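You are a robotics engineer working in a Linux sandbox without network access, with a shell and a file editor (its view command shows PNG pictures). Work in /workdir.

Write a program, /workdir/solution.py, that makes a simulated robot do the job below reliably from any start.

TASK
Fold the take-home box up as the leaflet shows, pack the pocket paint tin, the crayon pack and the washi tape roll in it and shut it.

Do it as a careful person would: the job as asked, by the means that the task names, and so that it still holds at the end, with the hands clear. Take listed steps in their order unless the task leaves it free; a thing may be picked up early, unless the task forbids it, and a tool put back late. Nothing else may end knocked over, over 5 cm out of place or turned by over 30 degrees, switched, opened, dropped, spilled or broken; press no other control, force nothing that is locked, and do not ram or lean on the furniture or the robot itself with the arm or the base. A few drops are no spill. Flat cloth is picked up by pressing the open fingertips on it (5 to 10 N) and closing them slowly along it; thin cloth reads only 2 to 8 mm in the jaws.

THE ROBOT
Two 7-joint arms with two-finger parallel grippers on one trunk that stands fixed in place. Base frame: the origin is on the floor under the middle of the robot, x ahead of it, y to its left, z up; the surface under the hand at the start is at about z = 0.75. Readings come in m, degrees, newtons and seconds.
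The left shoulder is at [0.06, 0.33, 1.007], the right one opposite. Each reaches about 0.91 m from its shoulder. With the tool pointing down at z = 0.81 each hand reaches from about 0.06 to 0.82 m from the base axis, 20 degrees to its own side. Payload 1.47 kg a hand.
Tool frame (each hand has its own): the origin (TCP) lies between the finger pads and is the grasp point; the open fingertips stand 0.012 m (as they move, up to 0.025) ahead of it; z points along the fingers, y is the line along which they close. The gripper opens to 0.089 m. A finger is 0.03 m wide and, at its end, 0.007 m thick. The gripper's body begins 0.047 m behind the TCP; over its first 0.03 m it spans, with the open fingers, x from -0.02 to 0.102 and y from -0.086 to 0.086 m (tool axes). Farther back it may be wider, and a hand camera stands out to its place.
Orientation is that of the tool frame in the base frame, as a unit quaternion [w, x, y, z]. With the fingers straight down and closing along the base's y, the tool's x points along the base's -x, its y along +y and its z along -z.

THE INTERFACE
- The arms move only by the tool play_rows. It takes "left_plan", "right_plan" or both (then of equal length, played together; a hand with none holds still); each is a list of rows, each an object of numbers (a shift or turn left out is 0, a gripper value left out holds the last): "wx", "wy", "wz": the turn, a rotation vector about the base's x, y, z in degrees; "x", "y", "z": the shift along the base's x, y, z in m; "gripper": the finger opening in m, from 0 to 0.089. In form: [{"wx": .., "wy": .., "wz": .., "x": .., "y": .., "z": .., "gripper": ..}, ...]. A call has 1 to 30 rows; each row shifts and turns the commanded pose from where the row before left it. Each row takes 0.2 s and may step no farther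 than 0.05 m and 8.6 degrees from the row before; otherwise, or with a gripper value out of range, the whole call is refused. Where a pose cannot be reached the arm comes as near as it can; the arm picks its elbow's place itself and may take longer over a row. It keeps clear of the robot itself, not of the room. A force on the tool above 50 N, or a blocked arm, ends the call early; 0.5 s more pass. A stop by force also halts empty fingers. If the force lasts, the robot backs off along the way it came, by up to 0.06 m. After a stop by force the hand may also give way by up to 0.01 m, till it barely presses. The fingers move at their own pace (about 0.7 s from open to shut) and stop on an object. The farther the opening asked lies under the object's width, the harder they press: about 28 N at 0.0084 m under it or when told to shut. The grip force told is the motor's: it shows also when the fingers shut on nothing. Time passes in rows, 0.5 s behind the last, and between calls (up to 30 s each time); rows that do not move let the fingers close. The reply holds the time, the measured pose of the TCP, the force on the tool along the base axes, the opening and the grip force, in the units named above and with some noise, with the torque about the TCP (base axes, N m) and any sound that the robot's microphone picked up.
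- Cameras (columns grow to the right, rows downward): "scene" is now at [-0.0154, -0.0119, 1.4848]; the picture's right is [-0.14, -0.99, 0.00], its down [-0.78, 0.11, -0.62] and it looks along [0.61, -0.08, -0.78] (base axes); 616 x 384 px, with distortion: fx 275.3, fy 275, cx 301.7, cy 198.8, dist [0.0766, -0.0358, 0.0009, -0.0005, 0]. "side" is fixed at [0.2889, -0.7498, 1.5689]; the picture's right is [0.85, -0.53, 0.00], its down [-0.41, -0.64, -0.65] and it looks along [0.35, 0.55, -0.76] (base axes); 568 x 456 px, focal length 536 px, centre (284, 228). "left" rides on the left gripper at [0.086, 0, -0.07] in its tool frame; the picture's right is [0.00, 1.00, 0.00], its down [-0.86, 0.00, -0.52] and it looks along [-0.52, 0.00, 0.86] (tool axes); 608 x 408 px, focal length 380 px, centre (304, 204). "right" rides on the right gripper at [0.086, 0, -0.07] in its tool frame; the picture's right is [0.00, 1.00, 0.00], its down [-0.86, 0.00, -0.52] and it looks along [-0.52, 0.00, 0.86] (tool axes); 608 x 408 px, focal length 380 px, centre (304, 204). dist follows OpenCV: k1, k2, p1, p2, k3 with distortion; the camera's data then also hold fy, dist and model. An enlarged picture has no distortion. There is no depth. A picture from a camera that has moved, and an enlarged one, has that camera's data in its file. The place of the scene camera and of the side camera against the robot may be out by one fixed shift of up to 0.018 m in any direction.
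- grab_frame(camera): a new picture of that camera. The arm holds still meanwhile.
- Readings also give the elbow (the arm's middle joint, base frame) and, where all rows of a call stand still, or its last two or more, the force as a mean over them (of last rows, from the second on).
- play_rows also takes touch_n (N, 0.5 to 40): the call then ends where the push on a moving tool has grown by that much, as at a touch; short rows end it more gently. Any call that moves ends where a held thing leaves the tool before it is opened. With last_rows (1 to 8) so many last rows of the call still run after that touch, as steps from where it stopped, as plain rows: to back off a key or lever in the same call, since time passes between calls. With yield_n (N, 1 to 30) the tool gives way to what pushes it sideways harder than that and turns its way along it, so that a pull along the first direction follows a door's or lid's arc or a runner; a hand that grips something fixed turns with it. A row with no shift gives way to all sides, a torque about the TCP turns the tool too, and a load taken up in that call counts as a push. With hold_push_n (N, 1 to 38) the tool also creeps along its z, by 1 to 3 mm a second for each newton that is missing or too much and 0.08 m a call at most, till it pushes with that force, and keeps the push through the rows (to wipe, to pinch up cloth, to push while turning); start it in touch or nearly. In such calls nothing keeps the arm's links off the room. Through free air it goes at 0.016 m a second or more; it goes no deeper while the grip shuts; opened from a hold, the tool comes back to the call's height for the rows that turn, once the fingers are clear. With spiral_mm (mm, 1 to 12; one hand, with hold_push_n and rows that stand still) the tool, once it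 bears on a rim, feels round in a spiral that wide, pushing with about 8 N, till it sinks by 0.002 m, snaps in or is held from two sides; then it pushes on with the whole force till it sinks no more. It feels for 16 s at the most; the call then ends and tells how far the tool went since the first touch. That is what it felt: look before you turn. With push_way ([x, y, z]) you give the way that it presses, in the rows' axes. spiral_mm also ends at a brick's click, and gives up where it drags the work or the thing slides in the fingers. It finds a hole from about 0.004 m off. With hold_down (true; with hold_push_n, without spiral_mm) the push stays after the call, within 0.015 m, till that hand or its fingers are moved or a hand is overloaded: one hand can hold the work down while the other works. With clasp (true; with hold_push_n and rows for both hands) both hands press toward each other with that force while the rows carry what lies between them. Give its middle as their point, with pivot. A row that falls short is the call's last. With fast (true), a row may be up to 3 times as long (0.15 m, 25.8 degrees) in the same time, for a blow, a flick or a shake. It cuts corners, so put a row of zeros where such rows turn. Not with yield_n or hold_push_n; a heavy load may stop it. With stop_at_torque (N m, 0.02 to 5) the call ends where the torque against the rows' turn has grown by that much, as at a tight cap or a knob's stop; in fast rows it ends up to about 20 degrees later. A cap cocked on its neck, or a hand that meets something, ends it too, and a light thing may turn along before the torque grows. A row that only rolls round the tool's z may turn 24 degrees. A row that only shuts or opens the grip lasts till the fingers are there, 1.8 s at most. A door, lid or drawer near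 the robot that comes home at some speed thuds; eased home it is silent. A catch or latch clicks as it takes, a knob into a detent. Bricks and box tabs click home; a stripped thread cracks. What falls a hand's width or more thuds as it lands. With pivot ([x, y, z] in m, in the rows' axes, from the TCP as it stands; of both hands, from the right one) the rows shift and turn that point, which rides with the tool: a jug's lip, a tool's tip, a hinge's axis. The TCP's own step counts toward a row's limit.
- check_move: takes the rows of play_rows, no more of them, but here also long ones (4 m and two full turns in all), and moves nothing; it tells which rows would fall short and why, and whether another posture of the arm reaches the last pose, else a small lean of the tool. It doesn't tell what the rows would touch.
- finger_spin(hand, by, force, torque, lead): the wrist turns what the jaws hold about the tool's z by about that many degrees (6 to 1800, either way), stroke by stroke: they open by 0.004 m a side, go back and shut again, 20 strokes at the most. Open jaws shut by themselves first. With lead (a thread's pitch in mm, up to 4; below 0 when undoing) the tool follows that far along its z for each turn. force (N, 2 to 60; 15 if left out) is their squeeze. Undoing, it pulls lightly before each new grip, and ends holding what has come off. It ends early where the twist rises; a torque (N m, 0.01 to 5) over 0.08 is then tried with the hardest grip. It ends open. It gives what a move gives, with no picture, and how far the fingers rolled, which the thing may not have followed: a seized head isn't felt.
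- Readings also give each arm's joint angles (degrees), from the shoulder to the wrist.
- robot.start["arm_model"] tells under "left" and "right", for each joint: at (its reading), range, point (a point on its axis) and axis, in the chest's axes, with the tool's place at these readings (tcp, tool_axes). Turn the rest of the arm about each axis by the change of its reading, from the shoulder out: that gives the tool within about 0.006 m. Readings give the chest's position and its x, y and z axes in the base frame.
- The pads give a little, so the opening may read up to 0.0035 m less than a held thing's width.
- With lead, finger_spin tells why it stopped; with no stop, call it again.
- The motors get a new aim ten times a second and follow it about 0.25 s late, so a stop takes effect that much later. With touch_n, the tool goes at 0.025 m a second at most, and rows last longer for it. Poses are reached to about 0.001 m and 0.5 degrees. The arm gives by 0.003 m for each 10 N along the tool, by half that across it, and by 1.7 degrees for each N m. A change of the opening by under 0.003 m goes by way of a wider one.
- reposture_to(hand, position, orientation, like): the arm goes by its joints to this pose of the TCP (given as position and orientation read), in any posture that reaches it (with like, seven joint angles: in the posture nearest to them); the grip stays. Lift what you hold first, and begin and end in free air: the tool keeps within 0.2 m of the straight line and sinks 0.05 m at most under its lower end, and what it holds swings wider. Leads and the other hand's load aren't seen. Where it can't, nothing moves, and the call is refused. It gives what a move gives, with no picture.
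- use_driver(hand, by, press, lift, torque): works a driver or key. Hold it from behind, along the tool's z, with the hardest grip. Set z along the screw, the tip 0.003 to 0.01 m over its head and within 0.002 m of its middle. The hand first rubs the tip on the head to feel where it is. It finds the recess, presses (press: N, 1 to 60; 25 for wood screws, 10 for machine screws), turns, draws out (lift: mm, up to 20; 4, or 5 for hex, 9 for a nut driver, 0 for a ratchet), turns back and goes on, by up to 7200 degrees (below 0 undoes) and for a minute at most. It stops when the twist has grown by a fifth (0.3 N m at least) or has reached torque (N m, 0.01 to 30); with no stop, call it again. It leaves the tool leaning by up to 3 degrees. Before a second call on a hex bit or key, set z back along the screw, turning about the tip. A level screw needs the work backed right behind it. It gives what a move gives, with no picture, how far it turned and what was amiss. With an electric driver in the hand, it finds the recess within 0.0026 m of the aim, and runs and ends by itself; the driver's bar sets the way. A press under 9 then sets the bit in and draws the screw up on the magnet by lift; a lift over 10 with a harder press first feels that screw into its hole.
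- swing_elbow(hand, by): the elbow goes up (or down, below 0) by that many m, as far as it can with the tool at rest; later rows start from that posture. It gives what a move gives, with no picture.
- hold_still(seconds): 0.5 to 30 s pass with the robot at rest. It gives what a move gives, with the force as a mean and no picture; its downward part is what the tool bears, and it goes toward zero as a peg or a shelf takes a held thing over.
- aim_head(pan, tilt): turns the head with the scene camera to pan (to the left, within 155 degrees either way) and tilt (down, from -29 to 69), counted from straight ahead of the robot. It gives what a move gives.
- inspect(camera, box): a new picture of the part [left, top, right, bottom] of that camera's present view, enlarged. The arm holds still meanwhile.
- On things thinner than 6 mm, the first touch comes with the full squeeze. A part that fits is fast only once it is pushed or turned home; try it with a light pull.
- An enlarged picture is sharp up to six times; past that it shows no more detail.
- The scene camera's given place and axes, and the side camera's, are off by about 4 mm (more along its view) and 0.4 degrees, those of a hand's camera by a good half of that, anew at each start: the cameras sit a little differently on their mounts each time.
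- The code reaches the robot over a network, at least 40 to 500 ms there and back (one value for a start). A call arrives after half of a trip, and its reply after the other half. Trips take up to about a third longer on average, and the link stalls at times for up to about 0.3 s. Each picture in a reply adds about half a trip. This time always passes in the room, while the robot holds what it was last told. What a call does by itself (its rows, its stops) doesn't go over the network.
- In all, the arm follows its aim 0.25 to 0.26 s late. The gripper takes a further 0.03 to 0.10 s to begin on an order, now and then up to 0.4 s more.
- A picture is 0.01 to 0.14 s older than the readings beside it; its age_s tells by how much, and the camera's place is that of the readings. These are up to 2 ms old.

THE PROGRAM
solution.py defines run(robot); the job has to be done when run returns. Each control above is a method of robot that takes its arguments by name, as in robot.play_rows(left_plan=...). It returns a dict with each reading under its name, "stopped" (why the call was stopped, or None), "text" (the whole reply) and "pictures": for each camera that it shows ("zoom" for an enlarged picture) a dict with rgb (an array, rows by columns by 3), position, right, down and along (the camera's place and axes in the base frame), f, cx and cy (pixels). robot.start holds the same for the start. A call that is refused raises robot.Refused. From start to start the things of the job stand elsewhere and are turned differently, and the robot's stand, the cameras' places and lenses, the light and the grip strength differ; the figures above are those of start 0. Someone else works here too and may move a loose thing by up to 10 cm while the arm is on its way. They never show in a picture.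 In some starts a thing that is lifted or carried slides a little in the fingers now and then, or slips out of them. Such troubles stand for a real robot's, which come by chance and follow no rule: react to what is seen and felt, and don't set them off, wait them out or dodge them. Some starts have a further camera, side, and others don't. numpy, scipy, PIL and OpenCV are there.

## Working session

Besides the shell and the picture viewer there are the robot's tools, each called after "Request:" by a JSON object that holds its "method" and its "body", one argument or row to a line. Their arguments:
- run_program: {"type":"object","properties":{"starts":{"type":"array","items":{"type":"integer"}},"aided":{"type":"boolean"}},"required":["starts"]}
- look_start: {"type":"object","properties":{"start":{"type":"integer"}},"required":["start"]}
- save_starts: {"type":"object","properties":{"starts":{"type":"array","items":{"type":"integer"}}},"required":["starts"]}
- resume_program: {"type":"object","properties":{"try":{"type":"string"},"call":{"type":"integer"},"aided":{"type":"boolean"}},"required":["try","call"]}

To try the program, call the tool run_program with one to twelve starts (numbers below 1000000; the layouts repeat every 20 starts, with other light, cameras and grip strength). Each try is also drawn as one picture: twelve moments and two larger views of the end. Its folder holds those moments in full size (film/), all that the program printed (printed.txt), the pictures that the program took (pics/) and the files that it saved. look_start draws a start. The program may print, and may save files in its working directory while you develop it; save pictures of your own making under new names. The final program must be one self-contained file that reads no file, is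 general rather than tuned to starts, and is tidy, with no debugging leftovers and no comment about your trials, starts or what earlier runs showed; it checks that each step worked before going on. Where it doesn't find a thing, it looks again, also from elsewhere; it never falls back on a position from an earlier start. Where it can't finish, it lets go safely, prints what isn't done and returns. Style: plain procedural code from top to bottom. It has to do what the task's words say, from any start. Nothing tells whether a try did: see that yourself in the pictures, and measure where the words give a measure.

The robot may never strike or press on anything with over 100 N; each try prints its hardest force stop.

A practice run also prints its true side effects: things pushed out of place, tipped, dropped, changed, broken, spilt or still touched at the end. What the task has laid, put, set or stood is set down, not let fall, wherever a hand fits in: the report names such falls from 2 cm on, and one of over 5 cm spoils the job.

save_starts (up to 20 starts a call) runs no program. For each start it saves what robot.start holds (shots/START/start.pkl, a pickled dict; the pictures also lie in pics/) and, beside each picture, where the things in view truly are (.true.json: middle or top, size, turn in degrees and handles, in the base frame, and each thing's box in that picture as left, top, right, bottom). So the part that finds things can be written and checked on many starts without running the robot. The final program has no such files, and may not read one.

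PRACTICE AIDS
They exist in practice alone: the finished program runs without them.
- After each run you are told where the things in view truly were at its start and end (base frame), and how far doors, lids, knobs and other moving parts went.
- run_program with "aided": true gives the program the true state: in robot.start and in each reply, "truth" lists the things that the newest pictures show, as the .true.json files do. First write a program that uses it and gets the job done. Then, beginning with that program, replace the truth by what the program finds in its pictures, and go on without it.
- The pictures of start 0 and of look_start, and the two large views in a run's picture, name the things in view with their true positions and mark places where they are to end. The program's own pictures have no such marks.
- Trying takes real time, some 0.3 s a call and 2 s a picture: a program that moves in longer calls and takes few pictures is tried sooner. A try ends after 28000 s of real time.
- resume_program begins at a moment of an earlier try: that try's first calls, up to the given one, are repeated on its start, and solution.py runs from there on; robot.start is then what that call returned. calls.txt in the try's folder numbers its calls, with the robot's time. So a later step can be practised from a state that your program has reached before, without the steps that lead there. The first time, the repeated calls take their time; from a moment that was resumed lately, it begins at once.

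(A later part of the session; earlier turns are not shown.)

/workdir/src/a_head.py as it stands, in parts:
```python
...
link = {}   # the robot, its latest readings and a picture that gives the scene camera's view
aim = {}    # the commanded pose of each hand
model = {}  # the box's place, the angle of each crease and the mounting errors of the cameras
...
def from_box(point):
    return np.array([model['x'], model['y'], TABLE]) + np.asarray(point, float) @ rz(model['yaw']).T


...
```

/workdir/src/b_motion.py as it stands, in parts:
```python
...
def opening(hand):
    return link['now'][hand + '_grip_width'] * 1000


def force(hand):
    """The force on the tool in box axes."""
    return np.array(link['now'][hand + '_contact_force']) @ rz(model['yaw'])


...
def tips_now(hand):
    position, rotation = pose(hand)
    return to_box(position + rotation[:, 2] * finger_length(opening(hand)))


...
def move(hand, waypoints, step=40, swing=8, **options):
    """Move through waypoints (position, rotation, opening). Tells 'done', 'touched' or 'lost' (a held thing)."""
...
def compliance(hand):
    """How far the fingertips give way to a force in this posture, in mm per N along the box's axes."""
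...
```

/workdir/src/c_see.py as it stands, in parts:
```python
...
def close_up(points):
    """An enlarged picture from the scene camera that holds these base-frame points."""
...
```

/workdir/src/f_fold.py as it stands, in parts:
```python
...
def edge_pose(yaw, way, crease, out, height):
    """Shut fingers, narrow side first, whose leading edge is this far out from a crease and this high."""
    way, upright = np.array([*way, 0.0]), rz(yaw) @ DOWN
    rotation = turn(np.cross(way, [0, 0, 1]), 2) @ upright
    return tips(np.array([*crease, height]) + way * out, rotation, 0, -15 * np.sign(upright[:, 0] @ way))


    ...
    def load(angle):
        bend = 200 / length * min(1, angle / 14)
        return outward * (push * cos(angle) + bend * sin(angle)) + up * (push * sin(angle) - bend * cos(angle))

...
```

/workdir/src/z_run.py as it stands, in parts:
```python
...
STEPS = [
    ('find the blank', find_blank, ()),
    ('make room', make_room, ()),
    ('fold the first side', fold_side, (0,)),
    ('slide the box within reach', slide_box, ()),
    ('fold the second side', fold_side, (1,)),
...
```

```bash
cd /workdir; cat dev/build.py | head -150; cat dev/ts dev/tr dev/sum; ls runs | tail -20; for s in 41 54 44 46 58; do echo == $s; cut -c1-400 runs/073_start$s/stops.txt | head -30; done
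```

```text
import sys,glob,base64,pickle
# usage: build.py final | dev [first=..] [last=..] [retries=..] [from=TRY]
src=''.join(open(f).read() for f in sorted(glob.glob('src/*.py')))
if sys.argv[1]=='dev':
    o=dict(a.split('=') for a in sys.argv[2:]); opt={k:int(v) for k,v in o.items() if k in('first','last','retries','patch','v')}
    if 'from' in o:
        sts=[]
        for tr in o['from'].split(','):
            fs=glob.glob(f"runs/{tr}/**/state{opt['first']}_*.pkl",recursive=True); fs.sort(key=lambda f:int(f[:-4].split('_')[-1])); f=fs[int(o.get('k',0))]
            st=pickle.load(open(f,'rb')); print('resume',tr,'call',st['n'])
            if 't' not in st:
                import re; st['t']=float(re.search(r'@%d t=(\d+)'%st['n'],open(f'runs/{tr}/printed.txt').read()).group(1))
            st['arm']=pickle.load(open('shots/%d/start.pkl'%(int(tr.split('start')[1])%20),'rb'))['arm_model']; sts.append(st)
        opt['state']=base64.b64encode(pickle.dumps(sts)).decode()
    src+=open('dev/harness.py').read()+f'OPT={opt!r}\n'
    if 'extra' in o: src+=open(o['extra']).read()
open('solution.py','w').write(src); compile(src,'s','exec')
#!/bin/bash
# trace without the holder's readings
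/workdir/dev/tr $1 $2 $3 | sed -E 's/(g[0-9.]+\/[0-9-]+) [RL]\[[^]]*\] F\[[^]]*\] g[0-9./-]*/\1/; s/ row [0-9]+ \((left|right) hand\): the held thing left the tool;/ LOST/; s/ row [0-9]+ \((left|right) hand\): the force on the tool changed/ TOUCH/; s/^([0-9]+) [a-z_]+\./\1 /'
#!/bin/bash
awk -v a=$2 -v b=$3 '$1>=a&&$1<=b' /workdir/runs/$1/trace.txt | grep -v "stow\.\|rise\." | cut -d' ' -f1,3- | sed 's/_run_code\.//; s/\. / /g; s/\.\]/]/g; s/  */ /g; s/\[ /[/g; s/STOP stopped in//'
#!/bin/bash
# compact view of a run: step call numbers and final angles
for d in /workdir/runs/$1*; do echo "$(basename $d): $(grep '^#' $d/looks.txt | sed -E 's/^#([0-9]+) .* @([0-9]+) t=.*/\1@\2/' | tr '\n' ' ')"; grep -o 'L[0-9]* .*!.*' $d/looks.txt | sed -E 's/ \([^)]*\) e\([^)]*\)//; s/ [a-zA-Z]+=[-0-9/]+//g' | grep -v '^L[0-9]*\( ![BC]=[-0-9/]*\)*$' | tr '\n' ';'; echo; done
064_start2
065_start2
066_start2
067_start6
068_start0
068_start1
068_start11
068_start18
068_start19
068_start6
069_start11
070_start1
071_start11
072_start1
073_start39
073_start41
073_start44
073_start46
073_start54
073_start58
== 41
83 {'right_plan': [{'x': 0.005435903328711277, 'y': -0.004410323684368975, 'z': 0.0, 'wx': 0.0, 'wy': 0.0, 'wz': 0.0}, {'x': 0.0054359033287112194, 'y': -0.004410323684368975, 'z': 0.0, 'wx': 0.0, 'wy': 0.0, 'wz': 0.0}, {'x': 0.001941394045968309, 'y': -0.0015751156015603555, 'z': 0.0035, 'wx': 0.0, 'wy': 0.0, 'wz': 0.0}, {'x': 0.001941394045968309, 'y': -0.0015751156015603555, 'z': 0.0035, 'wx': 
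t: 134.4
left_position: [0.5109, -0.1315, 0.7767]
left_orientation: [0.214, 0.919, -0.324, -0.063]
left_contact_force: [-0.9, 0.6, 3.3]
left_wrist_torque: [0.05, 0.07, -0.03]
left_grip_width: 0.0
left_gripper_force: 0.0
left_joint angles: [22.0, 49.3, 22.0, 83.7, 12.3, 49.4, -10.1]
left_elbow: [0.2874, 0.2167, 1.1618]
right_position: [0.4131, -0.1819, 0.8124]
right_orientation: [-0.007, 0.944, -0.329, -0.019]
right_contact_force: [2.5, -2.1, 7.7]
right_wrist_torque: [-0.08, -0.12, -0.02]
right_grip_width: 0.0
right_gripper_force: 14.3
right_joint angles: [-69.1, -25.6, 92.4, 142.8, 41.0, 45.1, 29.9]
right_elbow: [0.0623, -0.1915, 1.271]
right joints allow a turn about the tool's z of: [160.0, -230.0]
chest position: [-0.0001, 0.0002, 1.0071]
chest axes: [[1.0, 0.0, 0.0], [0.0, 1.0, 0.0], [0.0, 0.0, 1.0]]
head pan, tilt: [-7.9, 55.0]
stops so far: 1, the hardest at 50 N
stopped in row 24 (left hand): the force on the tool passed its limit at 50 N (the readings are from after the stop); the commanded pose is now the measured one
== 54
106 {'right_plan': [{'x': 0.0067449101948541855, 'y': -0.001872481365288337, 'z': 0.0, 'wx': 0.0, 'wy': 0.0, 'wz': 0.0}, {'x': 0.0067449101948541855, 'y': -0.001872481365288337, 'z': 0.0, 'wx': 0.0, 'wy': 0.0, 'wz': 0.0}, {'x': 0.0024088964981622213, 'y': -0.0006687433447458488, 'z': 0.0035, 'wx': 0.0, 'wy': 0.0, 'wz': 0.0}, {'x': 0.0024088964981622213, 'y': -0.0006687433447458488, 'z': 0.0035, 'w
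t: 175.9
left_position: [0.4658, -0.1572, 0.7763]
left_orientation: [0.226, 0.966, -0.127, -0.016]
left_contact_force: [0.7, -1.8, 2.7]
left_wrist_torque: [-0.12, 0.15, 0.0]
left_grip_width: 0.0013
left_gripper_force: 1.4
left_joint angles: [19.4, 42.7, 29.8, 102.7, 7.5, 25.8, 18.5]
left_elbow: [0.2684, 0.2265, 1.1901]
right_position: [0.3939, -0.2422, 0.8126]
right_orientation: [-0.001, 0.991, -0.133, -0.02]
right_contact_force: [2.9, -1.4, 8.8]
right_wrist_torque: [0.0, -0.09, 0.04]
right_grip_width: 0.0
right_gripper_force: 22.1
right_joint angles: [-45.2, -11.1, 61.3, 151.4, 17.8, 37.5, 16.3]
right_elbow: [0.0687, -0.2764, 1.3005]
right joints allow a turn about the tool's z of: [190.0, -200.0]
chest position: [0.0005, -0.0001, 1.0069]
chest axes: [[1.0, 0.0, -0.0003], [0.0, 1.0, 0.0], [0.0003, 0.0, 1.0]]
head pan, tilt: [-8.0, 55.0]
stops so far: 1, the hardest at 50 N
stopped in row 24 (left hand): the force on the tool passed its limit at 50 N (the readings are from after the stop); the commanded pose is now the measured one
== 44
80 {'right_plan': [{'x': 0.0, 'y': 0.0, 'z': -0.0035, 'wx': 0.0, 'wy': 0.0, 'wz': 0.0}, {'x': 0.0, 'y': 0.0, 'z': -0.0035, 'wx': 0.0, 'wy': 0.0, 'wz': 0.0}, {'x': 0.0030755961418799417, 'y': 0.0010503372658594117, 'z': 0.0, 'wx': 0.0, 'wy': 0.0, 'wz': 0.0}, {'x': 0.0030755961418799985, 'y': 0.00105033726585944, 'z': 0.0, 'wx': 0.0, 'wy': 0.0, 'wz': 0.0}, {'x': 0.0030755961418799985, 'y': 0.0010503
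t: 149.0
left_position: [0.4923, -0.104, 0.7763]
left_orientation: [0.23, 0.959, 0.16, 0.049]
left_contact_force: [-0.3, 0.1, 3.1]
left_wrist_torque: [-0.02, 0.03, 0.0]
left_grip_width: 0.0
left_gripper_force: 22.1
left_joint angles: [15.9, 36.7, 27.1, 117.0, -10.1, 6.3, 63.6]
left_elbow: [0.2564, 0.2514, 1.2125]
right_position: [0.3601, -0.1796, 0.7748]
right_orientation: [0.001, 0.986, 0.164, -0.018]
right_contact_force: [-0.3, -0.6, -0.4]
right_wrist_torque: [0.0, 0.01, 0.02]
right_grip_width: 0.0004
right_gripper_force: 19.4
right_joint angles: [-26.2, -0.4, 52.8, 154.9, 1.7, 27.3, 6.2]
right_elbow: [0.1036, -0.3063, 1.2996]
right joints allow a turn about the tool's z of: [210.0, -180.0]
chest position: [-0.0, 0.0, 1.0071]
chest axes: [[1.0, 0.0, 0.0], [0.0, 1.0, 0.0], [0.0, 0.0, 1.0]]
head pan, tilt: [-8.0, 54.9]
stops so far: 1, the hardest at 50 N
stopped in row 6 (right hand): the force on the tool passed its limit at 50 N (the readings are from after the stop); the commanded pose is now the measured one
102 {'right_plan': [{'x': 0.0, 'y': 0.0, 'z': -0.0035, 'wx': 0.0, 'wy': 0.0, 'wz': 0.0}, {'x': 0.0, 'y': 0.0, 'z': -0.0035, 'wx': 0.0, 'wy': 0.0, 'wz': 0.0}, {'x': 0.003077140626820949, 'y': 0.0010458037878913445, 'z': 0.0, 'wx': 0.0, 'wy': 0.0, 'wz': 0.0}, {'x': 0.0030771406268210056, 'y': 0.001045803787891316, 'z': 0.0, 'wx': 0.0, 'wy': 0.0, 'wz': 0.0}, {'x': 0.0030771406268210056, 'y': 0.001045
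t: 189.7
left_position: [0.4926, -0.1088, 0.7764]
left_orientation: [0.231, 0.958, 0.161, 0.049]
left_contact_force: [-0.8, 1.9, 2.9]
left_wrist_torque: [-0.03, 0.06, -0.04]
== 46
2 {'left_plan': [{'x': -0.03414999999999998, 'y': 0.0021499999999999774, 'z': 0.0, 'wx': 0.0, 'wy': 0.0, 'wz': 0.0}, {'x': -0.034150000000000034, 'y': 0.0021500000000000343, 'z': 0.0, 'wx': 0.0, 'wy': 0.0, 'wz': 0.0}, {'x': -0.003794444444444423, 'y': 0.00023888888888888004, 'z': -0.0029166666666667423, 'wx': 0.0, 'wy': 0.0, 'wz': 7.777777777777779}, {'x': -0.0037944444444444796, 'y': 0.0002388888
t: 4.9
left_position: [0.3487, 0.4291, 1.0547]
left_orientation: [-0.002, 0.778, -0.629, -0.001]
left_contact_force: [0.0, 0.0, 0.1]
left_wrist_torque: [0.01, 0.0, 0.0]
left_grip_width: 0.0888
left_gripper_force: 0.0
left_joint angles: [-156.7, -105.8, 22.2, 120.7, 58.9, 154.7, 175.4]
left_elbow: [0.3355, 0.2334, 0.9742]
left hand out of reach, approached as far as the arm can: row 16 (row 16: the arm would meet the robot's body; short by 0.004 m and 7.0 degrees)
right_position: [0.4897, -0.0808, 1.0857]
right_orientation: [0.0, 0.0, 1.0, 0.0]
right_contact_force: [-0.2, -0.2, 0.0]
right_wrist_torque: [-0.01, -0.03, -0.03]
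right_grip_width: 0.0888
right_gripper_force: 0.2
right_joint angles: [15.0, 3.9, 15.8, 93.1, -1.1, 83.2, -149.1]
right_elbow: [0.124, -0.2979, 1.2955]
left joints allow a turn about the tool's z of: [360.0, 0.0]
chest position: [0.0001, -0.0001, 1.0069]
chest axes: [[1.0, 0.0, 0.0], [0.0, 1.0, 0.0], [0.0, 0.0, 1.0]]
head pan, tilt: [19.6, 60.7]
178 {'left_plan': [{'x': 0.0005386055586146199, 'y': -0.00295125465729906, 'z': 0.004333333333333371, 'wx': 0.0, 'wy': 0.0, 'wz': 0.0}, {'x': 0.0005386055586146767, 'y': -0.0029512546572990745, 'z': 0.004333333333333258, 'wx': 0.0, 'wy': 0.0, 'wz': 0.0}, {'x': 0.0005386055586146199, 'y': -0.00295125465729906, 'z': 0.004333333333333371, 'wx': 0.0, 'wy': 0.0, 'wz': 0.0}, {'x': 0.0010173660551610056,
t: 316.1
left_position: [0.3169, 0.0757, 0.8198]
left_orientation: [-0.01, 0.768, -0.64, -0.019]
left_contact_force: [0.8, 2.6, -0.7]
left_wrist_torque: [0.09, 0.04, -0.02]
left_grip_width: 0.0
== 58
2 {'left_plan': [{'x': -0.042125, 'y': 0.0, 'z': 0.004899999999999977, 'wx': 0.0, 'wy': 0.0, 'wz': 0.0}, {'x': -0.042125, 'y': 0.0, 'z': 0.004900000000000091, 'wx': 0.0, 'wy': 0.0, 'wz': 0.0}, {'x': -0.004680555555555543, 'y': 0.0, 'z': 0.0022222222222221715, 'wx': 0.0, 'wy': 0.0, 'wz': 7.777777777777779}, {'x': -0.004680555555555543, 'y': 0.0, 'z': 0.0022222222222222855, 'wx': 0.0, 'wy': 0.0, 'wz
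t: 4.9
left_position: [0.3552, 0.4304, 1.0276]
left_orientation: [-0.002, 0.76, -0.65, -0.001]
left_contact_force: [0.3, -0.2, 0.3]
left_wrist_torque: [0.01, 0.0, -0.02]
left_grip_width: 0.0889
left_gripper_force: 0.0
left_joint angles: [-155.4, -110.5, 23.9, 124.5, 62.9, 154.5, 175.3]
left_elbow: [0.3327, 0.223, 0.9509]
left hand out of reach, approached as far as the arm can: row 16 (row 16: the arm would meet the robot's body; short by 0.006 m and 8.0 degrees)
right_position: [0.4596, -0.0546, 1.0052]
right_orientation: [0.0, -0.001, 1.0, 0.0]
right_contact_force: [-0.2, -0.4, 0.1]
right_wrist_torque: [-0.02, 0.01, 0.02]
right_grip_width: 0.0886
right_gripper_force: 0.0
right_joint angles: [29.3, 1.7, 5.3, 108.6, -0.2, 69.7, -145.3]
right_elbow: [0.1115, -0.2959, 1.2968]
left joints allow a turn about the tool's z of: [360.0, 0.0]
chest position: [-0.0001, -0.0, 1.0071]
chest axes: [[1.0, 0.0, 0.0], [0.0, 1.0, 0.0], [0.0, 0.0, 1.0]]
head pan, tilt: [5.4, 61.1]
207 {'left_plan': [{'x': 0.0, 'y': 0.0, 'z': -0.0035, 'wx': 0.0, 'wy': 0.0, 'wz': 0.0}, {'x': 0.0, 'y': 0.0, 'z': -0.0035, 'wx': 0.0, 'wy': 0.0, 'wz': 0.0}, {'x': 0.0005540703475757027, 'y': -0.0032024219037998874, 'z': 0.0, 'wx': 0.0, 'wy': 0.0, 'wz': 0.0}, {'x': 0.0005540703475757027, 'y': -0.0032024219037999017, 'z': 0.0, 'wx': 0.0, 'wy': 0.0, 'wz': 0.0}, {'x': 0.0005540703475757027, 'y': -0.00
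t: 358.0
left_position: [0.3307, 0.1122, 0.7752]
left_orientation: [-0.009, 0.763, -0.646, -0.014]
left_contact_force: [0.4, 1.1, 0.5]
left_wrist_torque: [-0.06, 0.02, -0.01]
left_grip_width: 0.0
```

```bash
cd /workdir; dev/tr 073_start41 70 86; echo; dev/tr 073_start54 96 108; echo; dev/tr 073_start44 72 113
```

```text
70 fold_side.prise:852 R[-149.4 34.3 1 ] F[-16 -1 5] g0.0/14 L[-2.6 50.3 3.7] F[6 -1 28] g0.0/15
71 fold_side.prise:852 R[-149.4 34.3 0.9] F[-15 -2 6] g0.0/14 L[-2.6 50.3 3.7] F[6 0 28] g0.0/14
72 fold_side.prise:852 R[-149.3 34.3 0.9] F[-14 -1 4] g0.0/14 L[-2.6 50.4 3.7] F[6 -1 27] g0.0/15
73 fold_side.prise:857 R[-133.8 34.3 38.9] F[-13 0 7] g0.0/14 L[-2.4 50.3 3.7] F[6 -0 27] g0.0/15 sN=46
74 fold_side:874 R[-160.8 32.5 30.6] F[-0 -0 0] g0.0/11 L[-2.4 50.3 3.7] F[6 -0 27] g0.0/15 sN=18
77 fold_side.stow:229 R[88.7 -338.3 265.4] F[-1 -0 -0] g0.0/11 L[-2.6 50.3 3.6] F[4 -0 28] g0.0/15
79 fold_side.stow:235 R[89.5 -338.2 266.5] F[0 1 -0] g0.0/11 L[-2.6 50.3 3.6] F[5 -2 27] g0.0/15
81 fold_side.approach:243 R[-161.2 -42.2 88.6] F[0 0 -1] g0.0/10 L[-2.9 50.1 3.6] F[5 -1 30] g0.0/15
82 fold_side:880 R[-157.9 -39.9 3 ] F[0 -0 -0] g0.0/11 L[-2.9 50.2 3.6] F[5 -0 29] g0.0/14
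83 fold_side:881 R[-48 -38.7 38.2] F[3 -0 8] g0.0/14 L[-2.2 51.5 4.9] F[-1 -0 3] g0.0/0  row 24 (left hand): the force on the tool passed sN=138 efN=-8 ebN=-8
86 let_go.stow:229 L[-496.8 384.3 266.7] F[-0 -0 0] g0.0/0 R[-48.7 -38.3 37.7] F[2 -1 6] g0.0/14

96 fold_side.prise:857 R[-132.1 35 39.5] F[-11 1 6] g0.0/22 L[0.1 50.5 3.5] F[5 -0 28] g0.4/22 sN=47
97 fold_side:874 R[-162.5 34.7 31 ] F[-1 0 -1] g0.0/22 L[0.1 50.4 3.5] F[5 -1 29] g0.4/22 sN=19
100 fold_side.stow:229 R[-37 -303.6 265.4] F[-0 0 -0] g0.0/23 L[-0 50.5 3.5] F[4 -0 28] g0.4/23
102 fold_side.stow:235 R[-38.6 -304.1 265.5] F[-1 1 0] g0.0/22 L[-0 50.5 3.5] F[5 -1 27] g0.4/22
104 fold_side.approach:243 R[-159.2 -41.8 90.3] F[0 0 -0] g0.0/23 L[-0.1 50.5 3.5] F[5 -1 28] g0.4/22
105 fold_side:880 R[-156.6 -40.7 3.5] F[0 1 -0] g0.0/23 L[-0.2 50.5 3.5] F[4 -1 28] g0.4/23
106 fold_side:881 R[-46.8 -38.7 38.4] F[3 -1 9] g0.0/22 L[1.5 51.8 4.5] F[1 -2 3] g1.3/1  row 24 (left hand): the force on the tool passed sN=138 efN=-6 ebN=-6

72 fold_side.hold:274 L[2.6 51.1 4.9] F[-0 0 1] g0.0/22  row 1 (left hand): the force on the tool changed J6=11
73 hold.press:249 L[3 48.1 3.3] F[-5 12 28] g0.0/22 J6=9
74 brace.press:249 L[3 48.1 3.5] F[2 1 29] g0.0/22 J6=7
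75 brace.press:249 L[3 48.1 3.5] F[4 2 28] g0.0/22 J6=7
76 brace.press:249 L[3.1 48.1 3.5] F[8 -1 28] g0.0/22 J6=6
78 fold_side.approach:243 R[-160.8 35.4 91.2] F[-0 0 -0] g0.4/19 L[1.7 52.1 3.5] F[6 -1 27] g0.0/22
79 fold_side.prise:845 R[-158.3 35 7.1] F[-1 0 0] g0.4/19 L[1.6 52.1 3.5] F[5 -1 27] g0.0/23
80 fold_side.prise:846 R[-149.7 34.4 0.6] F[-0 -0 -0] g0.4/19 L[1.2 52.1 4.8] F[-0 0 3] g0.0/22  row 6 (right hand): the force on the tool passed 
83 let_go.stow:229 L[19.8 619.5 264.5] F[-0 -0 -1] g0.0/22
85 let_go.stow:235 L[19.3 620.7 265.4] F[-0 -0 1] g0.0/22
88 let_go.stow:229 R[-281.1 -258.6 266.1] F[-1 0 0] g0.4/19
90 let_go.stow:235 R[-281.1 -258.6 266.2] F[-0 -0 -1] g0.4/20
93 hold.approach:243 L[-0.3 50.7 12.3] F[-1 0 0] g0.0/22
94 fold_side.hold:274 L[-0.5 50.6 4.9] F[0 2 1] g0.0/22  row 1 (left hand): the force on the tool changed J6=11
95 hold.press:249 L[0.4 47.4 3.2] F[-4 11 28] g0.0/22 J6=10
96 brace.press:249 L[0.4 47.3 3.4] F[2 0 25] g0.0/22 J6=7
97 brace.press:249 L[0.5 47.3 3.4] F[3 3 28] g0.0/22 J6=7
98 brace.press:249 L[0.5 47.3 3.6] F[7 -1 27] g0.0/23 J6=6
100 fold_side.approach:243 R[-161.4 36.2 91.1] F[-0 -0 -0] g0.4/20 L[-0.8 50.6 3.6] F[5 -1 27] g0.0/21
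101 fold_side.prise:845 R[-158.8 35.9 7 ] F[-1 -0 -0] g0.4/20 L[-0.8 50.6 3.5] F[6 -0 28] g0.0/21
102 fold_side.prise:846 R[-153.7 34.6 0.5] F[0 -0 -0] g0.4/20 L[-1.4 50.9 4.9] F[-0 2 3] g0.0/22  row 5 (right hand): the force on the tool passed 
105 let_go.stow:229 L[16.6 623.1 265.7] F[-1 1 -0] g0.0/22
107 let_go.stow:235 L[17.5 624 265.7] F[0 -1 0] g0.0/22
110 let_go.stow:229 R[-282.9 -256.1 265.7] F[-0 -1 -0] g0.4/20
112 let_go.stow:235 R[-281.7 -255.6 265.6] F[1 -0 0] g0.4/19
```

```bash
cd /workdir; dev/tr 073_start44 113 135; cat dev/harness.py; python -c "
import pickle; a=pickle.load(open('shots/0/start.pkl','rb'))['arm_model']; print(a['right']['range'], a['left']['range']); print(a['right']['point'])"
```

```text
115 hold.approach:243 L[-0.1 50.6 10.8] F[0 -0 1] g0.0/22
116 fold_side.hold:274 L[0 50.4 5 ] F[1 1 1] g0.0/22  row 1 (left hand): the force on the tool changed J6=12
117 hold.press:249 L[1.8 47.2 3.3] F[-4 10 27] g0.0/22 J6=10
118 brace.press:249 L[1.8 47.1 3.4] F[1 1 27] g0.0/22 J6=8
119 brace.press:249 L[1.8 47.2 3.4] F[4 1 28] g0.0/22 J6=8
120 brace.press:249 L[1.7 47.6 3.7] F[6 -1 26] g0.0/22 J6=7
122 fold_side.approach:243 R[-160.2 34.9 90.5] F[0 0 1] g0.4/19 L[0 50.8 3.6] F[5 -1 27] g0.0/22
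123 fold_side.prise:845 R[-157.8 35.7 6.9] F[-0 -1 0] g0.4/20 L[0 50.7 3.7] F[6 -0 27] g0.0/22
124 fold_side.prise:846 R[-150 34.1 0.7] F[-14 -1 15] g0.4/22 L[-0 50.8 3.7] F[5 0 29] g0.0/21
125 fold_side.prise:852 R[-149.9 34.1 0.8] F[-15 2 12] g0.4/22 L[-0.1 50.8 3.6] F[6 1 28] g0.0/22
126 fold_side.prise:852 R[-149.9 34.1 0.9] F[-16 1 10] g0.4/22 L[0 50.8 3.6] F[6 0 28] g0.0/22
127 fold_side.prise:852 R[-149.9 34.1 0.9] F[-19 1 12] g0.4/22 L[0 50.8 3.6] F[5 1 29] g0.0/22
128 fold_side.prise:852 R[-149.8 34.2 0.9] F[-17 -0 10] g0.4/22 L[0 50.8 3.6] F[5 -0 28] g0.0/22
129 fold_side.prise:852 R[-149.8 34.2 0.9] F[-16 1 7] g0.4/22 L[0.1 50.7 3.6] F[5 -0 28] g0.0/22
130 fold_side.prise:857 R[-131.3 34 39.7] F[-12 -0 8] g0.4/22 L[0.3 50.7 3.6] F[5 1 29] g0.0/22 sN=50
131 fold_side:874 R[-161.8 35.2 30.8] F[0 -0 0] g0.4/19 L[0.3 50.7 3.6] F[5 0 28] g0.0/22 sN=21
134 fold_side.stow:229 R[-282.9 -253.8 264.6] F[0 0 0] g0.4/20 L[0.1 50.6 3.6] F[4 -0 28] g0.0/22


# ======== dev harness
import pickle,base64,traceback
np.set_printoptions(precision=1,suppress=True,linewidth=200)
DEV=dict(n=0,truth={},last=[])
_call,_look,_run=call,look,run
SH={'front wall':'A','wall top':'B','inner wall':'C','far side':'sF','near side':'sN','far front ear':'efF','near front ear':'efN','far back ear':'ebF','near back ear':'ebN','back wall':'bk','lid':'lid','far wing':'wF','near wing':'wN','flap':'fl'}
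def tname(k): return 'take-home box '+k.replace('far ','left ').replace('near ','right ').replace('wing','lid wing').replace('flap','lid flap')
DEV['tp']={}
def extra(r,hs):
    out=''
    for h in hs:
        J=r[h+'_joint angles']
        out+=''.join(f' J{i+1}={J[i]:.0f}' for i in (0,2,4,6) if abs(J[i])>168)+(f' J6={J[5]:.0f}' if abs(J[5])<12 or abs(J[5])>115 else '')
    for h in aim:
        J=np.array(r[h+'_joint angles'])
        if h not in hs and h in DEV and np.abs(J-DEV[h]).max()>1.5: out+=f' idle {h} {DEV[h].round()}->{J.round()}'
        DEV[h]=J
    T={t['name']:t for t in r.get('truth') or []}
    for k,v in SH.items():
        t=T.get(tname(k))
        if t and abs(t['now']-DEV['tp'].get(k,0))>1.5: out+=f" {v}={t['now']:.0f}"; DEV['tp'][k]=t['now']
    return out
def call(control,**a):
    DEV['n']+=1
    r=_call(control,**a)
    if 'left_position' in r:
        fr=[f for f in traceback.extract_stack()[:-1] if f.name not in('f','run','<module>','call','move')][-2:]
        hs=[h for h in aim if h+'_plan' in a or a.get('hand')==h]
        if control not in('grab_frame','inspect'):
            o=[h for h in aim if h not in hs and np.linalg.norm(force(h))>3]
            DEV.setdefault('tr',open('trace.txt','w')) if 'tr' not in DEV else 0
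            DEV['tr'].write(f"{DEV['n']} t{r['t']:.0f} {fr[0].name[:10]}.{fr[1].name[:10]}:{fr[1].lineno} "+' '.join(f"{h[0].upper()}{tips_now(h)} F{force(h).round()} g{opening(h):.1f}/{r[h+'_gripper_force']:.0f}" for h in hs+o)+(' STOP '+r['stopped'][:60] if r.get('stopped') else '')+' '.join(re.findall('heard.*',r['text']))+extra(r,hs)+'\n'); DEV['tr'].flush()
    if r.get('truth'): DEV['last']={t['name']:t for t in r['truth']}
    if r.get('stopped') and 'as much as was asked' not in r['stopped'] and 'held thing' not in r['stopped']: open('stops.txt','a').write(f"{DEV['n']} {a}\n{r['text']}\n")
    for l in r['text'].split('\n'):
        if 'out of reach' in l or 'leant' in l or 'thud' in l: print('  >>',DEV['n'],l[:160]); open('stops.txt','a').write(f"{DEV['n']} {a}\n{r['text']}\n")
    return r
DEV['prev']={}
_fit_box=fit_box
def fit_box(shot,guesses):
    T=DEV['last']
    pickle.dump(dict(shot={k:v for k,v in shot.items() if k in('rgb','position','right','down','along','f','fy','cx','cy','dist','camera')},model=dict(model),guesses=list(guesses),table=np.packbits(link['table']),step=DEV.get('step'),truth={k:T[tname(k)]['now'] for k in SH if T and tname(k) in T}),open(f"look{DEV['n']:04d}.pkl",'wb'))
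    return _fit_box(shot,guesses)
def look(*a,**k):
    try: _look(*a,**k)
    finally:
        T=DEV['last']; out=f"  L{DEV['n']} ({model['x']:.0f},{model['y']:.0f},{model['yaw']:.1f})"
        if T and 'take-home box' in T:
            fr=panel_frames(model); A=[];B=[]
            for k in ['base',*SH]:
                t=T.get(tname(k) if k!='base' else 'take-home box')
                if t and (k=='base' or k in('far side','near side','back wall','front wall','lid')):
                    st={**model,**{q:T[tname(q)]['now'] for q in SH if tname(q) in T}}; R,s_=panel_frames(st)[k]
                    o=np.array(PANELS[k][3]); A.append(to_box(R@[*(o.max(0)+o.min(0))/2,0]+s_)[:2]); B.append(to_box(np.array(t['centre'])*1000)[:2])
            A=np.array(A);B=np.array(B); a=A-A.mean(0); b=B-B.mean(0)
            y=np.degrees(np.arctan2((a[:,0]*b[:,1]-a[:,1]*b[:,0]).sum(),(a*b).sum()+1e-9)); e=B.mean(0)-rz(y)[:2,:2]@A.mean(0)
            out+=f" e({-e[0]:.1f},{-e[1]:.1f},{-y:.1f})"
        for k,v in SH.items():
            t=T.get(tname(k)) if T else None; cur=(model[k],t['now'] if t else None); old=DEV['prev'].get(k,(0,0))
            if abs(cur[0]-old[0])>2 or (t and abs(cur[1]-(old[1] or 0))>2):
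                out+=f" {v}={cur[0]:.0f}"+(f"/{cur[1]:.0f}" if t else ''); DEV['prev'][k]=cur
            if t and abs(cur[0]-cur[1])>7:
                out+=f" !{v}={cur[0]:.0f}/{cur[1]:.0f}"
                if OPT.get('patch'): model[k]=cur[1]
        open('looks.txt','a').write(out+'\n')
        if OPT.get('v'): print(out)
def wrap(i,title,step):
    def f(*a):
        keep={k:v for k,v in link.items() if k in('work','sides')}
        pickle.dump(dict(model=dict(model),link=keep,n=DEV['n'],t=link['now']['t']),open(f'state{i}_{DEV["n"]}.pkl','wb'))
        out=f"#{i} {title} @{DEV['n']} t={link['now']['t']:.0f}"; open('looks.txt','a').write(out+'\n')
        if OPT.get('v'): print(out)
        DEV['tries']=DEV.get('tries',0)+1 if DEV.get('step')==i else 0; DEV['step']=i
        if DEV['tries']>OPT.get('retries',3): raise SystemExit
        step(*a)
        if i==1: print('  work',link['work'])
    return f
def run(robot):
    global STEPS
    STEPS=[(t,wrap(i,t,s),a) for i,(t,s,a) in enumerate(STEPS)][OPT.get('first',0):OPT.get('last',99)+1]
    if 'state' in OPT:
        st=min(pickle.loads(base64.b64decode(OPT['state'])),key=lambda s:abs(s['t']-robot.start.get('t',s['t']))); DEV['n']=st['n']; OPT['arm']=st['arm']
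        def restore():
            if 'left_position' not in link['now']: call('hold_still',seconds=0.5)
            model.update(st['model']); link.update(st['link']); link['scene']=photo('scene'); link['table']=find_table(link['scene'])
        STEPS.insert(0,('restore',restore,()))
        if 'left_position' not in robot.start:
            r=robot.hold_still(seconds=0.5); DEV['n']+=1; robot.start={**robot.start,**r}
        if 'arm_model' not in robot.start: robot.start['arm_model']=OPT['arm']
    try: _run(robot)
    except SystemExit: print('dev stop')
[[-175.0, 175.0], [-116.0, 118.0], [-175.0, 175.0], [-3.0, 181.0], [-175.0, 175.0], [-95.0, 178.0], [-175.0, 175.0]] [[-175.0, 175.0], [-116.0, 118.0], [-175.0, 175.0], [-3.0, 181.0], [-175.0, 175.0], [-95.0, 178.0], [-175.0, 175.0]]
[[0.06, -0.33, 0.0], [0.06, -0.33, 0.0], [0.025, -0.4976, 0.2378], [0.0679, -0.4762, 0.2592], [0.3504, -0.2697, 0.2884], [0.3504, -0.2697, 0.2884], [0.4074, -0.2194, 0.1914]]
```

```bash
cd /workdir; dev/tr 073_start46 166 180; echo; dev/tr 073_start58 196 209; grep -A24 '^178' runs/073_start46/stops.txt | cut -c1-200 | tail -23;  grep -A24 '^207' runs/073_start58/stops.txt | cut -c1-200 | tail -23
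```

```text
166 bend_front.prise:852 L[-0.4 212.4 0.7] F[-2 12 6] g0.0/22 R[-1.8 -38.7 3.5] F[-1 -3 24] g0.1/22
167 bend_front.prise:852 L[-0.4 212.4 0.7] F[-1 11 7] g0.0/22 R[-1.8 -38.7 3.5] F[-1 -3 24] g0.1/22
168 bend_front.prise:852 L[-0.3 212.4 0.8] F[-0 11 3] g0.0/22 R[-1.7 -38.8 3.5] F[-1 -4 25] g0.1/22
169 bend_front.prise:857 L[0.7 179.9 62.8] F[0 -0 -0] g0.0/22 R[-1.8 -39 3.4] F[0 -3 24] g0.1/21 B=9
170 fold_front.bend_front:981 L[0 221.6 45 ] F[0 -1 0] g0.0/21 R[-1.8 -39 3.5] F[-0 -3 25] g0.1/21
171 fold_front.bend_front:982 L[1.2 221.7 3.4] F[0 -1 0] g0.0/22 R[-1.8 -39 3.4] F[-1 -4 25] g0.1/21
172 fold_front.bend_front:983 L[-0.5 178.2 41.1] F[1 4 2] g0.0/22 R[-1.8 -39 3.5] F[-0 -3 24] g0.1/22 A=4 B=50 C=15
173 fold_front.bend_front:984 L[0.1 131.3 32.5] F[-1 3 2] g0.0/22 R[-1.7 -38.9 3.5] F[-0 -3 25] g0.1/22 A=7 B=119 C=12
174 fold_front.bend_front:985 L[0.4 199.9 43.9] F[0 0 -0] g0.0/22 R[-1.7 -38.9 3.4] F[0 -3 25] g0.1/21 A=1 B=59 C=4
176 fold_front.bend_front:990 L[0.3 189.2 6.6] F[-2 1 0] g0.0/22 R[-0.3 -39.3 3.5] F[-0 -4 24] g0.1/22
177 fold_front.bend_front:994 L[-1.8 149.7 15.2] F[2 21 3] g0.0/22 R[-0.7 -42.4 3.4] F[-1 -9 23] g0.1/22 A=13 B=87
178 fold_front.bend_front:995 L[0.5 117.2 45.6] F[1 2 -1] g0.0/22 R[0.4 -44.5 4.6] F[-2 -1 8] g0.1/22  row 6 (left hand): the force on the tool passed i A=62 B=60 sF=80

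196 bend_front.prise:852 L[-0.6 211.3 0.7] F[-2 14 8] g0.0/22 R[-1 -40.2 3.3] F[-1 -3 23] g0.1/20
197 bend_front.prise:852 L[-0.5 211.3 0.7] F[-1 14 8] g0.0/22 R[-1 -40.3 3.3] F[-1 -3 24] g0.1/20
198 bend_front.prise:857 L[0.2 181.8 60.9] F[-0 3 1] g0.0/22 R[-0.9 -40.7 3.3] F[-0 -4 25] g0.1/20 A=10 B=38 C=14
199 fold_front.bend_front:981 L[0 222.5 43.9] F[1 0 0] g0.0/23 R[-0.9 -40.6 3.3] F[-0 -3 22] g0.1/20 A=0 B=14 C=-0
200 fold_front.bend_front:982 L[-0.5 222.1 3.1] F[-1 -0 1] g0.0/23 R[-0.9 -40.7 3.3] F[-0 -3 24] g0.1/20
201 fold_front.bend_front:983 L[-1.1 177.1 41.1] F[1 3 2] g0.0/22 R[-0.9 -40.6 3.3] F[-1 -2 23] g0.1/20 A=2 B=55 C=12
202 fold_front.bend_front:984 L[-0.3 131.1 31 ] F[-0 3 1] g0.0/22 R[-0.9 -40.5 3.3] F[-0 -3 24] g0.1/20 A=4 B=121 C=10
203 fold_front.bend_front:985 L[-1.4 199.6 42 ] F[-0 -0 0] g0.0/23 R[-0.9 -40.6 3.3] F[-0 -3 25] g0.1/20 A=1 B=60 C=1
205 fold_front.bend_front:990 L[0.4 190.4 4.7] F[-1 0 -0] g0.0/22 R[-0.3 -40.4 3.3] F[-1 -2 23] g0.1/20
206 bend_front.prise:845 L[0.3 165.9 5.4] F[-0 1 1] g0.0/23 R[-0.3 -40.4 3.3] F[0 -2 23] g0.1/20 B=76
207 bend_front.prise:846 L[0.1 166.5 1 ] F[1 1 0] g0.0/22 R[-0.4 -40.6 4.7] F[-1 -1 3] g0.1/20  row 3 (left hand): the force on the tool passed i
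left_position: [0.3169, 0.0757, 0.8198]
left_orientation: [-0.01, 0.768, -0.64, -0.019]
left_contact_force: [0.8, 2.6, -0.7]
left_wrist_torque: [0.09, 0.04, -0.02]
left_grip_width: 0.0
left_gripper_force: 21.7
left_joint angles: [7.6, -4.8, 37.9, 148.2, 3.2, 37.9, -36.9]
left_elbow: [0.0702, 0.2946, 1.3043]
right_position: [0.3469, -0.0924, 0.7766]
right_orientation: [-0.213, 0.973, 0.084, -0.013]
right_contact_force: [-1.8, -1.0, 8.2]
right_wrist_torque: [0.19, 0.17, -0.01]
right_grip_width: 0.0001
right_gripper_force: 22.0
right_joint angles: [-7.0, 4.2, 41.6, 152.8, 57.4, 23.0, -29.0]
right_elbow: [0.1252, -0.3041, 1.2966]
left joints allow a turn about the tool's z of: [140.0, -250.0]
chest position: [0.0002, -0.0, 1.0069]
chest axes: [[1.0, 0.0, 0.0], [0.0, 1.0, -0.0001], [0.0, 0.0001, 1.0]]
head pan, tilt: [-8.0, 55.0]
stops so far: 1, the hardest at 50 N
stopped in row 6 (left hand): the force on the tool passed its limit at 50 N (the readings are from after the stop); the commanded pose is now the measured one
271 {'right_plan': [{'x': 0.0016695536149782697, 'y': 0.0014490397958601307, 'z': 0.000450914328431395, 'wx': 0.07457140671425125, 'wy': 1.3489291990376078, 'wz': -3.2608586554424996, 'gripper': 0.035
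t: 358.0
left_position: [0.3307, 0.1122, 0.7752]
left_orientation: [-0.009, 0.763, -0.646, -0.014]
left_contact_force: [0.4, 1.1, 0.5]
left_wrist_torque: [-0.06, 0.02, -0.01]
left_grip_width: 0.0
left_gripper_force: 21.7
left_joint angles: [3.4, 1.8, 35.3, 152.8, -4.6, 27.5, -37.6]
left_elbow: [0.1085, 0.2975, 1.3002]
right_position: [0.3669, -0.1013, 0.7767]
right_orientation: [-0.216, 0.973, 0.082, -0.015]
right_contact_force: [-1.0, -0.7, 3.4]
right_wrist_torque: [-0.01, 0.05, -0.05]
right_grip_width: 0.0001
right_gripper_force: 19.8
right_joint angles: [-5.6, 6.3, 36.2, 150.3, 53.7, 24.4, -28.9]
right_elbow: [0.1376, -0.3086, 1.2931]
left joints allow a turn about the tool's z of: [140.0, -210.0]
chest position: [-0.0001, 0.0003, 1.0071]
chest axes: [[1.0, 0.0, 0.0002], [0.0, 1.0, 0.0], [-0.0002, 0.0, 1.0]]
head pan, tilt: [-8.0, 55.1]
stops so far: 1, the hardest at 50 N
stopped in row 3 (left hand): the force on the tool passed its limit at 50 N (the readings are from after the stop); the commanded pose is now the measured one
```

```bash
cd /workdir; ls dev/*.py | tr '\n' ' '; cat > dev/x1.py <<'EOF'

def show(tag):
    print(tag,' '.join(f"{h[0].upper()}{tips_now(h)} F{force(h).round()} g{opening(h):.1f}" for h in aim), np.round(link['now']['right_joint angles']), np.round(link['now']['left_joint angles']))
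def exp():
    s=-1
    def edge(x, height, y=-40):
        return edge_pose(180, (s, 0), (0, y), x, height)
    show('start')
    move('right', [edge(x, z) for x, z in ((129, 3), (124, 10), (119, 18), (110, 27), (97, 34), (81, 38), (55, 40))], step=7)
    show('55')
    for x,z in ((48,39),(42,38.5),(36,38),(31.5,34),(27,30),(22.5,25),(18,21)):
        move('right',[edge(x,z)],step=7); show((x,z))
        if x in (36,22.5): close_up([from_box((a,b,c)) for a in(-100,100) for b in (-100,150) for c in (0,200)])
STEPS[2]=('exp',exp,())
EOF
python dev/build.py dev first=2 last=2 retries=0 v=1 from=073_start54 extra=dev/x1.py; cat runs/073_start54/looks.txt | head -12; sed -n 100,108p runs/073_start54/calls.txt | cut -c1-100
```

```text
dev/build.py dev/col.py dev/e1.py dev/e2.py dev/e3.py dev/e4.py dev/e5.py dev/e6.py dev/e7.py dev/e8.py dev/e9.py dev/fitc.py dev/harness.py dev/ik.py dev/lib0.py dev/lib1.py dev/mont.py dev/o1.py dev/o10.py dev/o2.py dev/o3.py dev/o4.py dev/o5.py dev/o6.py dev/o7.py dev/o8.py dev/o9.py dev/off.py dev/rect.py dev/rl.py dev/s1.py dev/s2.py dev/s3.py dev/s4.py dev/s5.py dev/s6.py dev/s7.py dev/t.py dev/top.py resume 073_start54 call 82
#0 find the blank @0 t=0
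#1 make room @25 t=43
#2 fold the first side @82 t=131
  L83 (446,-215,-15.4) e(-1.1,0.1,0.1)
  L90 (448,-217,-15.6) e(-1.2,0.5,-0.0)
  L103 (448,-217,-15.5) e(-1.3,0.4,0.1) sN=19/19
  L117 (453,-218,-12.8) e(-0.7,0.4,0.0) sN=78/80 efN=-13 ebN=-7/-4
#2 fold the first side @117 t=191
  L118 (452,-218,-12.8) e(-0.9,0.5,0.0) efN=-5 ebN=-5/-4
  L125 (455,-222,-12.9) e(-0.8,0.2,0.0) efN=-5/-4
  L136 (454,-222,-12.8) e(-1.0,0.2,-0.1) sN=85/87 efN=-33/-32 ebN=-33/-32
#3 slide the box within reach @136 t=226
100 163.6 s play_rows
101 164.5 s play_rows
102 165.4 s reposture_to
103 165.6 s inspect
104 169.1 s play_rows
105 170.6 s play_rows
106 175.9 s play_rows
107 177.4 s play_rows
108 178.5 s play_rows
```

```bash
cd /workdir; sed -i "s/^    s=-1$/    s=-1; model.update(x=448,y=-217,yaw=-15.5)/" dev/x1.py; python dev/build.py dev first=2 last=2 retries=0 v=1 from=073_start54 extra=dev/x1.py
```

```text
resume 073_start54 call 82
```

Request:
{"method": "resume_program", "body": {
  "try": "073_start54",
  "call": 105,
  "aided": true
}}

```text
start 54: the program ran to its end; ended at 183 s after 11 calls; force stops 0; side effects: kit box is still touched; kit box right side is still touched; picture: runs/074_start54/film.png
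truly, at the start (base frame, m): take-home box middle [0.447, -0.215, 0.751], turned 164.0 degrees; pocket paint tin middle [0.424, 0.073, 0.759], turned 156.0 degrees; take-home box inside top [0.447, -0.217, 0.753], turned 164.0 degrees; crayon pack middle [0.539, 0.148, 0.759], turned 42.0 degrees; washi tape roll middle [0.32, 0.08, 0.759], turned 12.0 degrees; take-home box inner wall middle [0.494, -0.049, 0.751], turned to -0.0 degrees (shut 90.0, open 0.0); take-home box wall top middle [0.486, -0.077, 0.751], turned to -0.0 degrees (shut 90.0, open 0.0); take-home box right side middle [0.343, -0.186, 0.751], turned to -0.0 degrees (shut 90.0, open 0.0); take-home box back wall middle [0.417, -0.324, 0.751], turned to -0.0 degrees (shut 90.0, open 0.0); take-home box right back ear middle [0.313, -0.295, 0.751], turned to 0.0 degrees (shut 90.0, open 0.0); take-home box front wall middle [0.478, -0.106, 0.751], turned to -0.0 degrees (shut 90.0, open 0.0); take-home box right front ear middle [0.373, -0.078, 0.751], turned to -0.0 degrees (shut 90.0, open 0.0); take-home box left side middle [0.552, -0.244, 0.751], turned to -0.0 degrees (shut 90.0, open 0.0); take-home box left back ear middle [0.521, -0.352, 0.751], turned to 0.0 degrees (shut 90.0, open 0.0); take-home box left front ear middle [0.582, -0.136, 0.751], turned to -0.0 degrees (shut 90.0, open 0.0); take-home box lid middle [0.388, -0.428, 0.751], turned to 0.0 degrees (shut 90.0, open 0.0)
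truly, at the end (base frame, m): take-home box middle [0.449, -0.218, 0.751], turned 165.0 degrees; pocket paint tin middle [0.421, 0.191, 0.759], turned 157.0 degrees; take-home box inside top [0.449, -0.219, 0.753], turned 165.0 degrees; crayon pack middle [0.549, 0.158, 0.759], turned 40.0 degrees; washi tape roll middle [0.296, 0.106, 0.759], turned 14.0 degrees; take-home box front wall middle [0.48, -0.108, 0.752], turned to 0.0 degrees (shut 90.0, open 0.0); take-home box right side middle [0.394, -0.202, 0.762], turned to 156.0 degrees (shut 90.0, open 0.0); take-home box right back ear middle [0.358, -0.293, 0.786], turned to -61.1 degrees (shut 90.0, open 0.0); take-home box right front ear middle [0.41, -0.106, 0.786], turned to -61.2 degrees (shut 90.0, open 0.0); take-home box wall top middle [0.488, -0.08, 0.752], turned to -0.0 degrees (shut 90.0, open 0.0); take-home box back wall middle [0.419, -0.327, 0.751], turned to 0.1 degrees (shut 90.0, open 0.0); take-home box inner wall middle [0.495, -0.051, 0.752], turned to -0.0 degrees (shut 90.0, open 0.0); take-home box left front ear middle [0.583, -0.138, 0.752], turned to 0.0 degrees (shut 90.0, open 0.0); take-home box left side middle [0.554, -0.246, 0.752], turned to 0.2 degrees (shut 90.0, open 0.0); take-home box left back ear middle [0.524, -0.355, 0.752], turned to 0.1 degrees (shut 90.0, open 0.0); take-home box lid middle [0.39, -0.431, 0.752], turned to -0.1 degrees (shut 90.0, open 0.0)
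truly, parts that move: take-home box inner wall turns from 90 (shut) to 0 (open) degrees: -0 at the start, -0 to -0 on the way, -0 at the end; take-home box wall top turns from 90 (shut) to 0 (open) degrees: -0 at the start, -0 to -0 on the way, -0 at the end; take-home box right side turns from 90 (shut) to 0 (open) degrees: -0 at the start, -0 to 156 on the way, 156 at the end; take-home box back wall turns from 90 (shut) to 0 (open) degrees: -0 at the start, -0 to 0.1 on the way, 0.1 at the end; take-home box right back ear turns from 90 (shut) to 0 (open) degrees: 0 at the start, -61.1 to 0.1 on the way, -61.1 at the end; take-home box front wall turns from 90 (shut) to 0 (open) degrees: -0 at the start, -0 to -0 on the way, 0 at the end; take-home box right front ear turns from 90 (shut) to 0 (open) degrees: -0 at the start, -61.2 to -0 on the way, -61.2 at the end; take-home box left side turns from 90 (shut) to 0 (open) degrees: -0 at the start, -0 to 0.2 on the way, 0.2 at the end
#2 exp @83 t=171
start L[ 0.1 50.6  3.4] F[ 4. -0. 29.] g0.1 R[-156.1  -40.6    3.4] F[1. 1. 1.] g0.0 [-22. -25.  58. 168.  42.  35.  12.] [ 20.  43.  30. 103.   7.  26.  19.]
55 L[ 0.1 50.6  3.4] F[ 4. -0. 29.] g0.1 R[-72.4 -40.4  40. ] F[-3. -1.  0.] g0.0 [-38. -18.  58. 155.  26.  39.  12.] [ 20.  43.  30. 103.   7.  26.  19.]
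(48, 39) L[ 0.1 50.6  3.4] F[ 4. -1. 28.] g0.1 R[-65.4 -39.8  39.3] F[-3.  0.  1.] g0.0 [-40. -16.  59. 154.  24.  38.  13.] [ 20.  43.  30. 103.   7.  26.  19.]
(42, 38.5) L[ 0.1 50.6  3.4] F[ 5. -1. 27.] g0.1 R[-60.  -39.9  38.5] F[-5. -0.  2.] g0.0 [-42. -14.  60. 154.  22.  38.  14.] [ 20.  43.  30. 103.   7.  26.  19.]
(36, 38) L[ 0.1 50.6  3.4] F[ 3. -1. 30.] g0.1 R[-54.8 -39.1  38.2] F[-2. -0.  4.] g0.0 [-43. -13.  60. 153.  21.  38.  15.] [ 20.  43.  30. 103.   7.  26.  19.]
(31.5, 34) L[ 0.1 50.6  3.4] F[ 5. -1. 28.] g0.1 R[-47.7 -38.9  36.8] F[-4. -0.  6.] g0.0 [-45. -11.  61. 152.  18.  36.  16.] [ 20.  43.  30. 103.   7.  26.  19.]
(27, 30) L[ 0.1 50.6  3.4] F[ 4. -1. 28.] g0.1 R[-42.6 -38.6  33.6] F[-5. -1.  9.] g0.0 [-46.  -9.  62. 152.  16.  35.  18.] [ 20.  43.  30. 103.   7.  26.  19.]
(22.5, 25) L[ 0.  50.6  3.4] F[ 3.  1. 30.] g0.1 R[-38.2 -38.3  29.6] F[-6. -1. 14.] g0.0 [-49.  -6.  64. 151.  12.  34.  20.] [ 20.  43.  30. 103.   7.  26.  19.]
(18, 21) L[ 0.  50.7  3.4] F[ 4. -1. 29.] g0.1 R[-33.5 -38.3  24.6] F[-3.  2.  8.] g0.0 [-51.  -3.  65. 150.   7.  33.  23.] [ 20.  43.  30. 103.   7.  26.  19.]
The box is folded, packed and shut.
```

```bash
cd /workdir; grep -m3 'L7' runs/073_start44/looks.txt; grep '^#' runs/073_start44/looks.txt | head -4; cat > dev/x2.py <<'EOF'

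def show(tag):
    print(tag,' '.join(f"{h[0].upper()}{tips_now(h)} F{force(h).round()}" for h in aim), np.round(link['now']['right_joint angles']))
def exp():
    s=-1
    model.update(x=X0,y=Y0,yaw=YAW0)
    def edge(x, height, y=35):
        return edge_pose(180, (s, 0), (0, y), x, height)
    show('start'); print(compliance('right').round(2).tolist())
    aim['right']=edge(143.8,6)[:2]
    for x,z in ((143.8,2.5),(143.8,-1),(140.55,-1),(137.3,-1),(134,-1),(130.8,-1)):
        move('right',[edge(x,z)],step=7); show((x,z))
STEPS[2]=('exp',exp,())
EOF
python - <<'EOF'
import pickle,glob
m=pickle.load(open(sorted(glob.glob('/workdir/runs/073_start44/look007*.pkl'))[-1],'rb'))['model']; print(m['x'],m['y'],m['yaw'])
EOF
```

```text
  L70 (510,-161,19.0) e(0.3,0.0,0.1)
  L77 (512,-164,18.9) e(0.4,0.1,0.0)
#0 find the blank @0 t=0
#1 make room @25 t=49
#2 fold the first side @69 t=127
#2 fold the first side @91 t=167
509.92374732398815 -160.86891519043058 18.978047869028245
```

```bash
cd /workdir; sed -i "s/x=X0,y=Y0,yaw=YAW0/x=512,y=-164,yaw=18.9/" dev/x2.py; python dev/build.py dev first=2 last=2 retries=0 v=1 from=073_start44 extra=dev/x2.py
```

```text
resume 073_start44 call 69
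```

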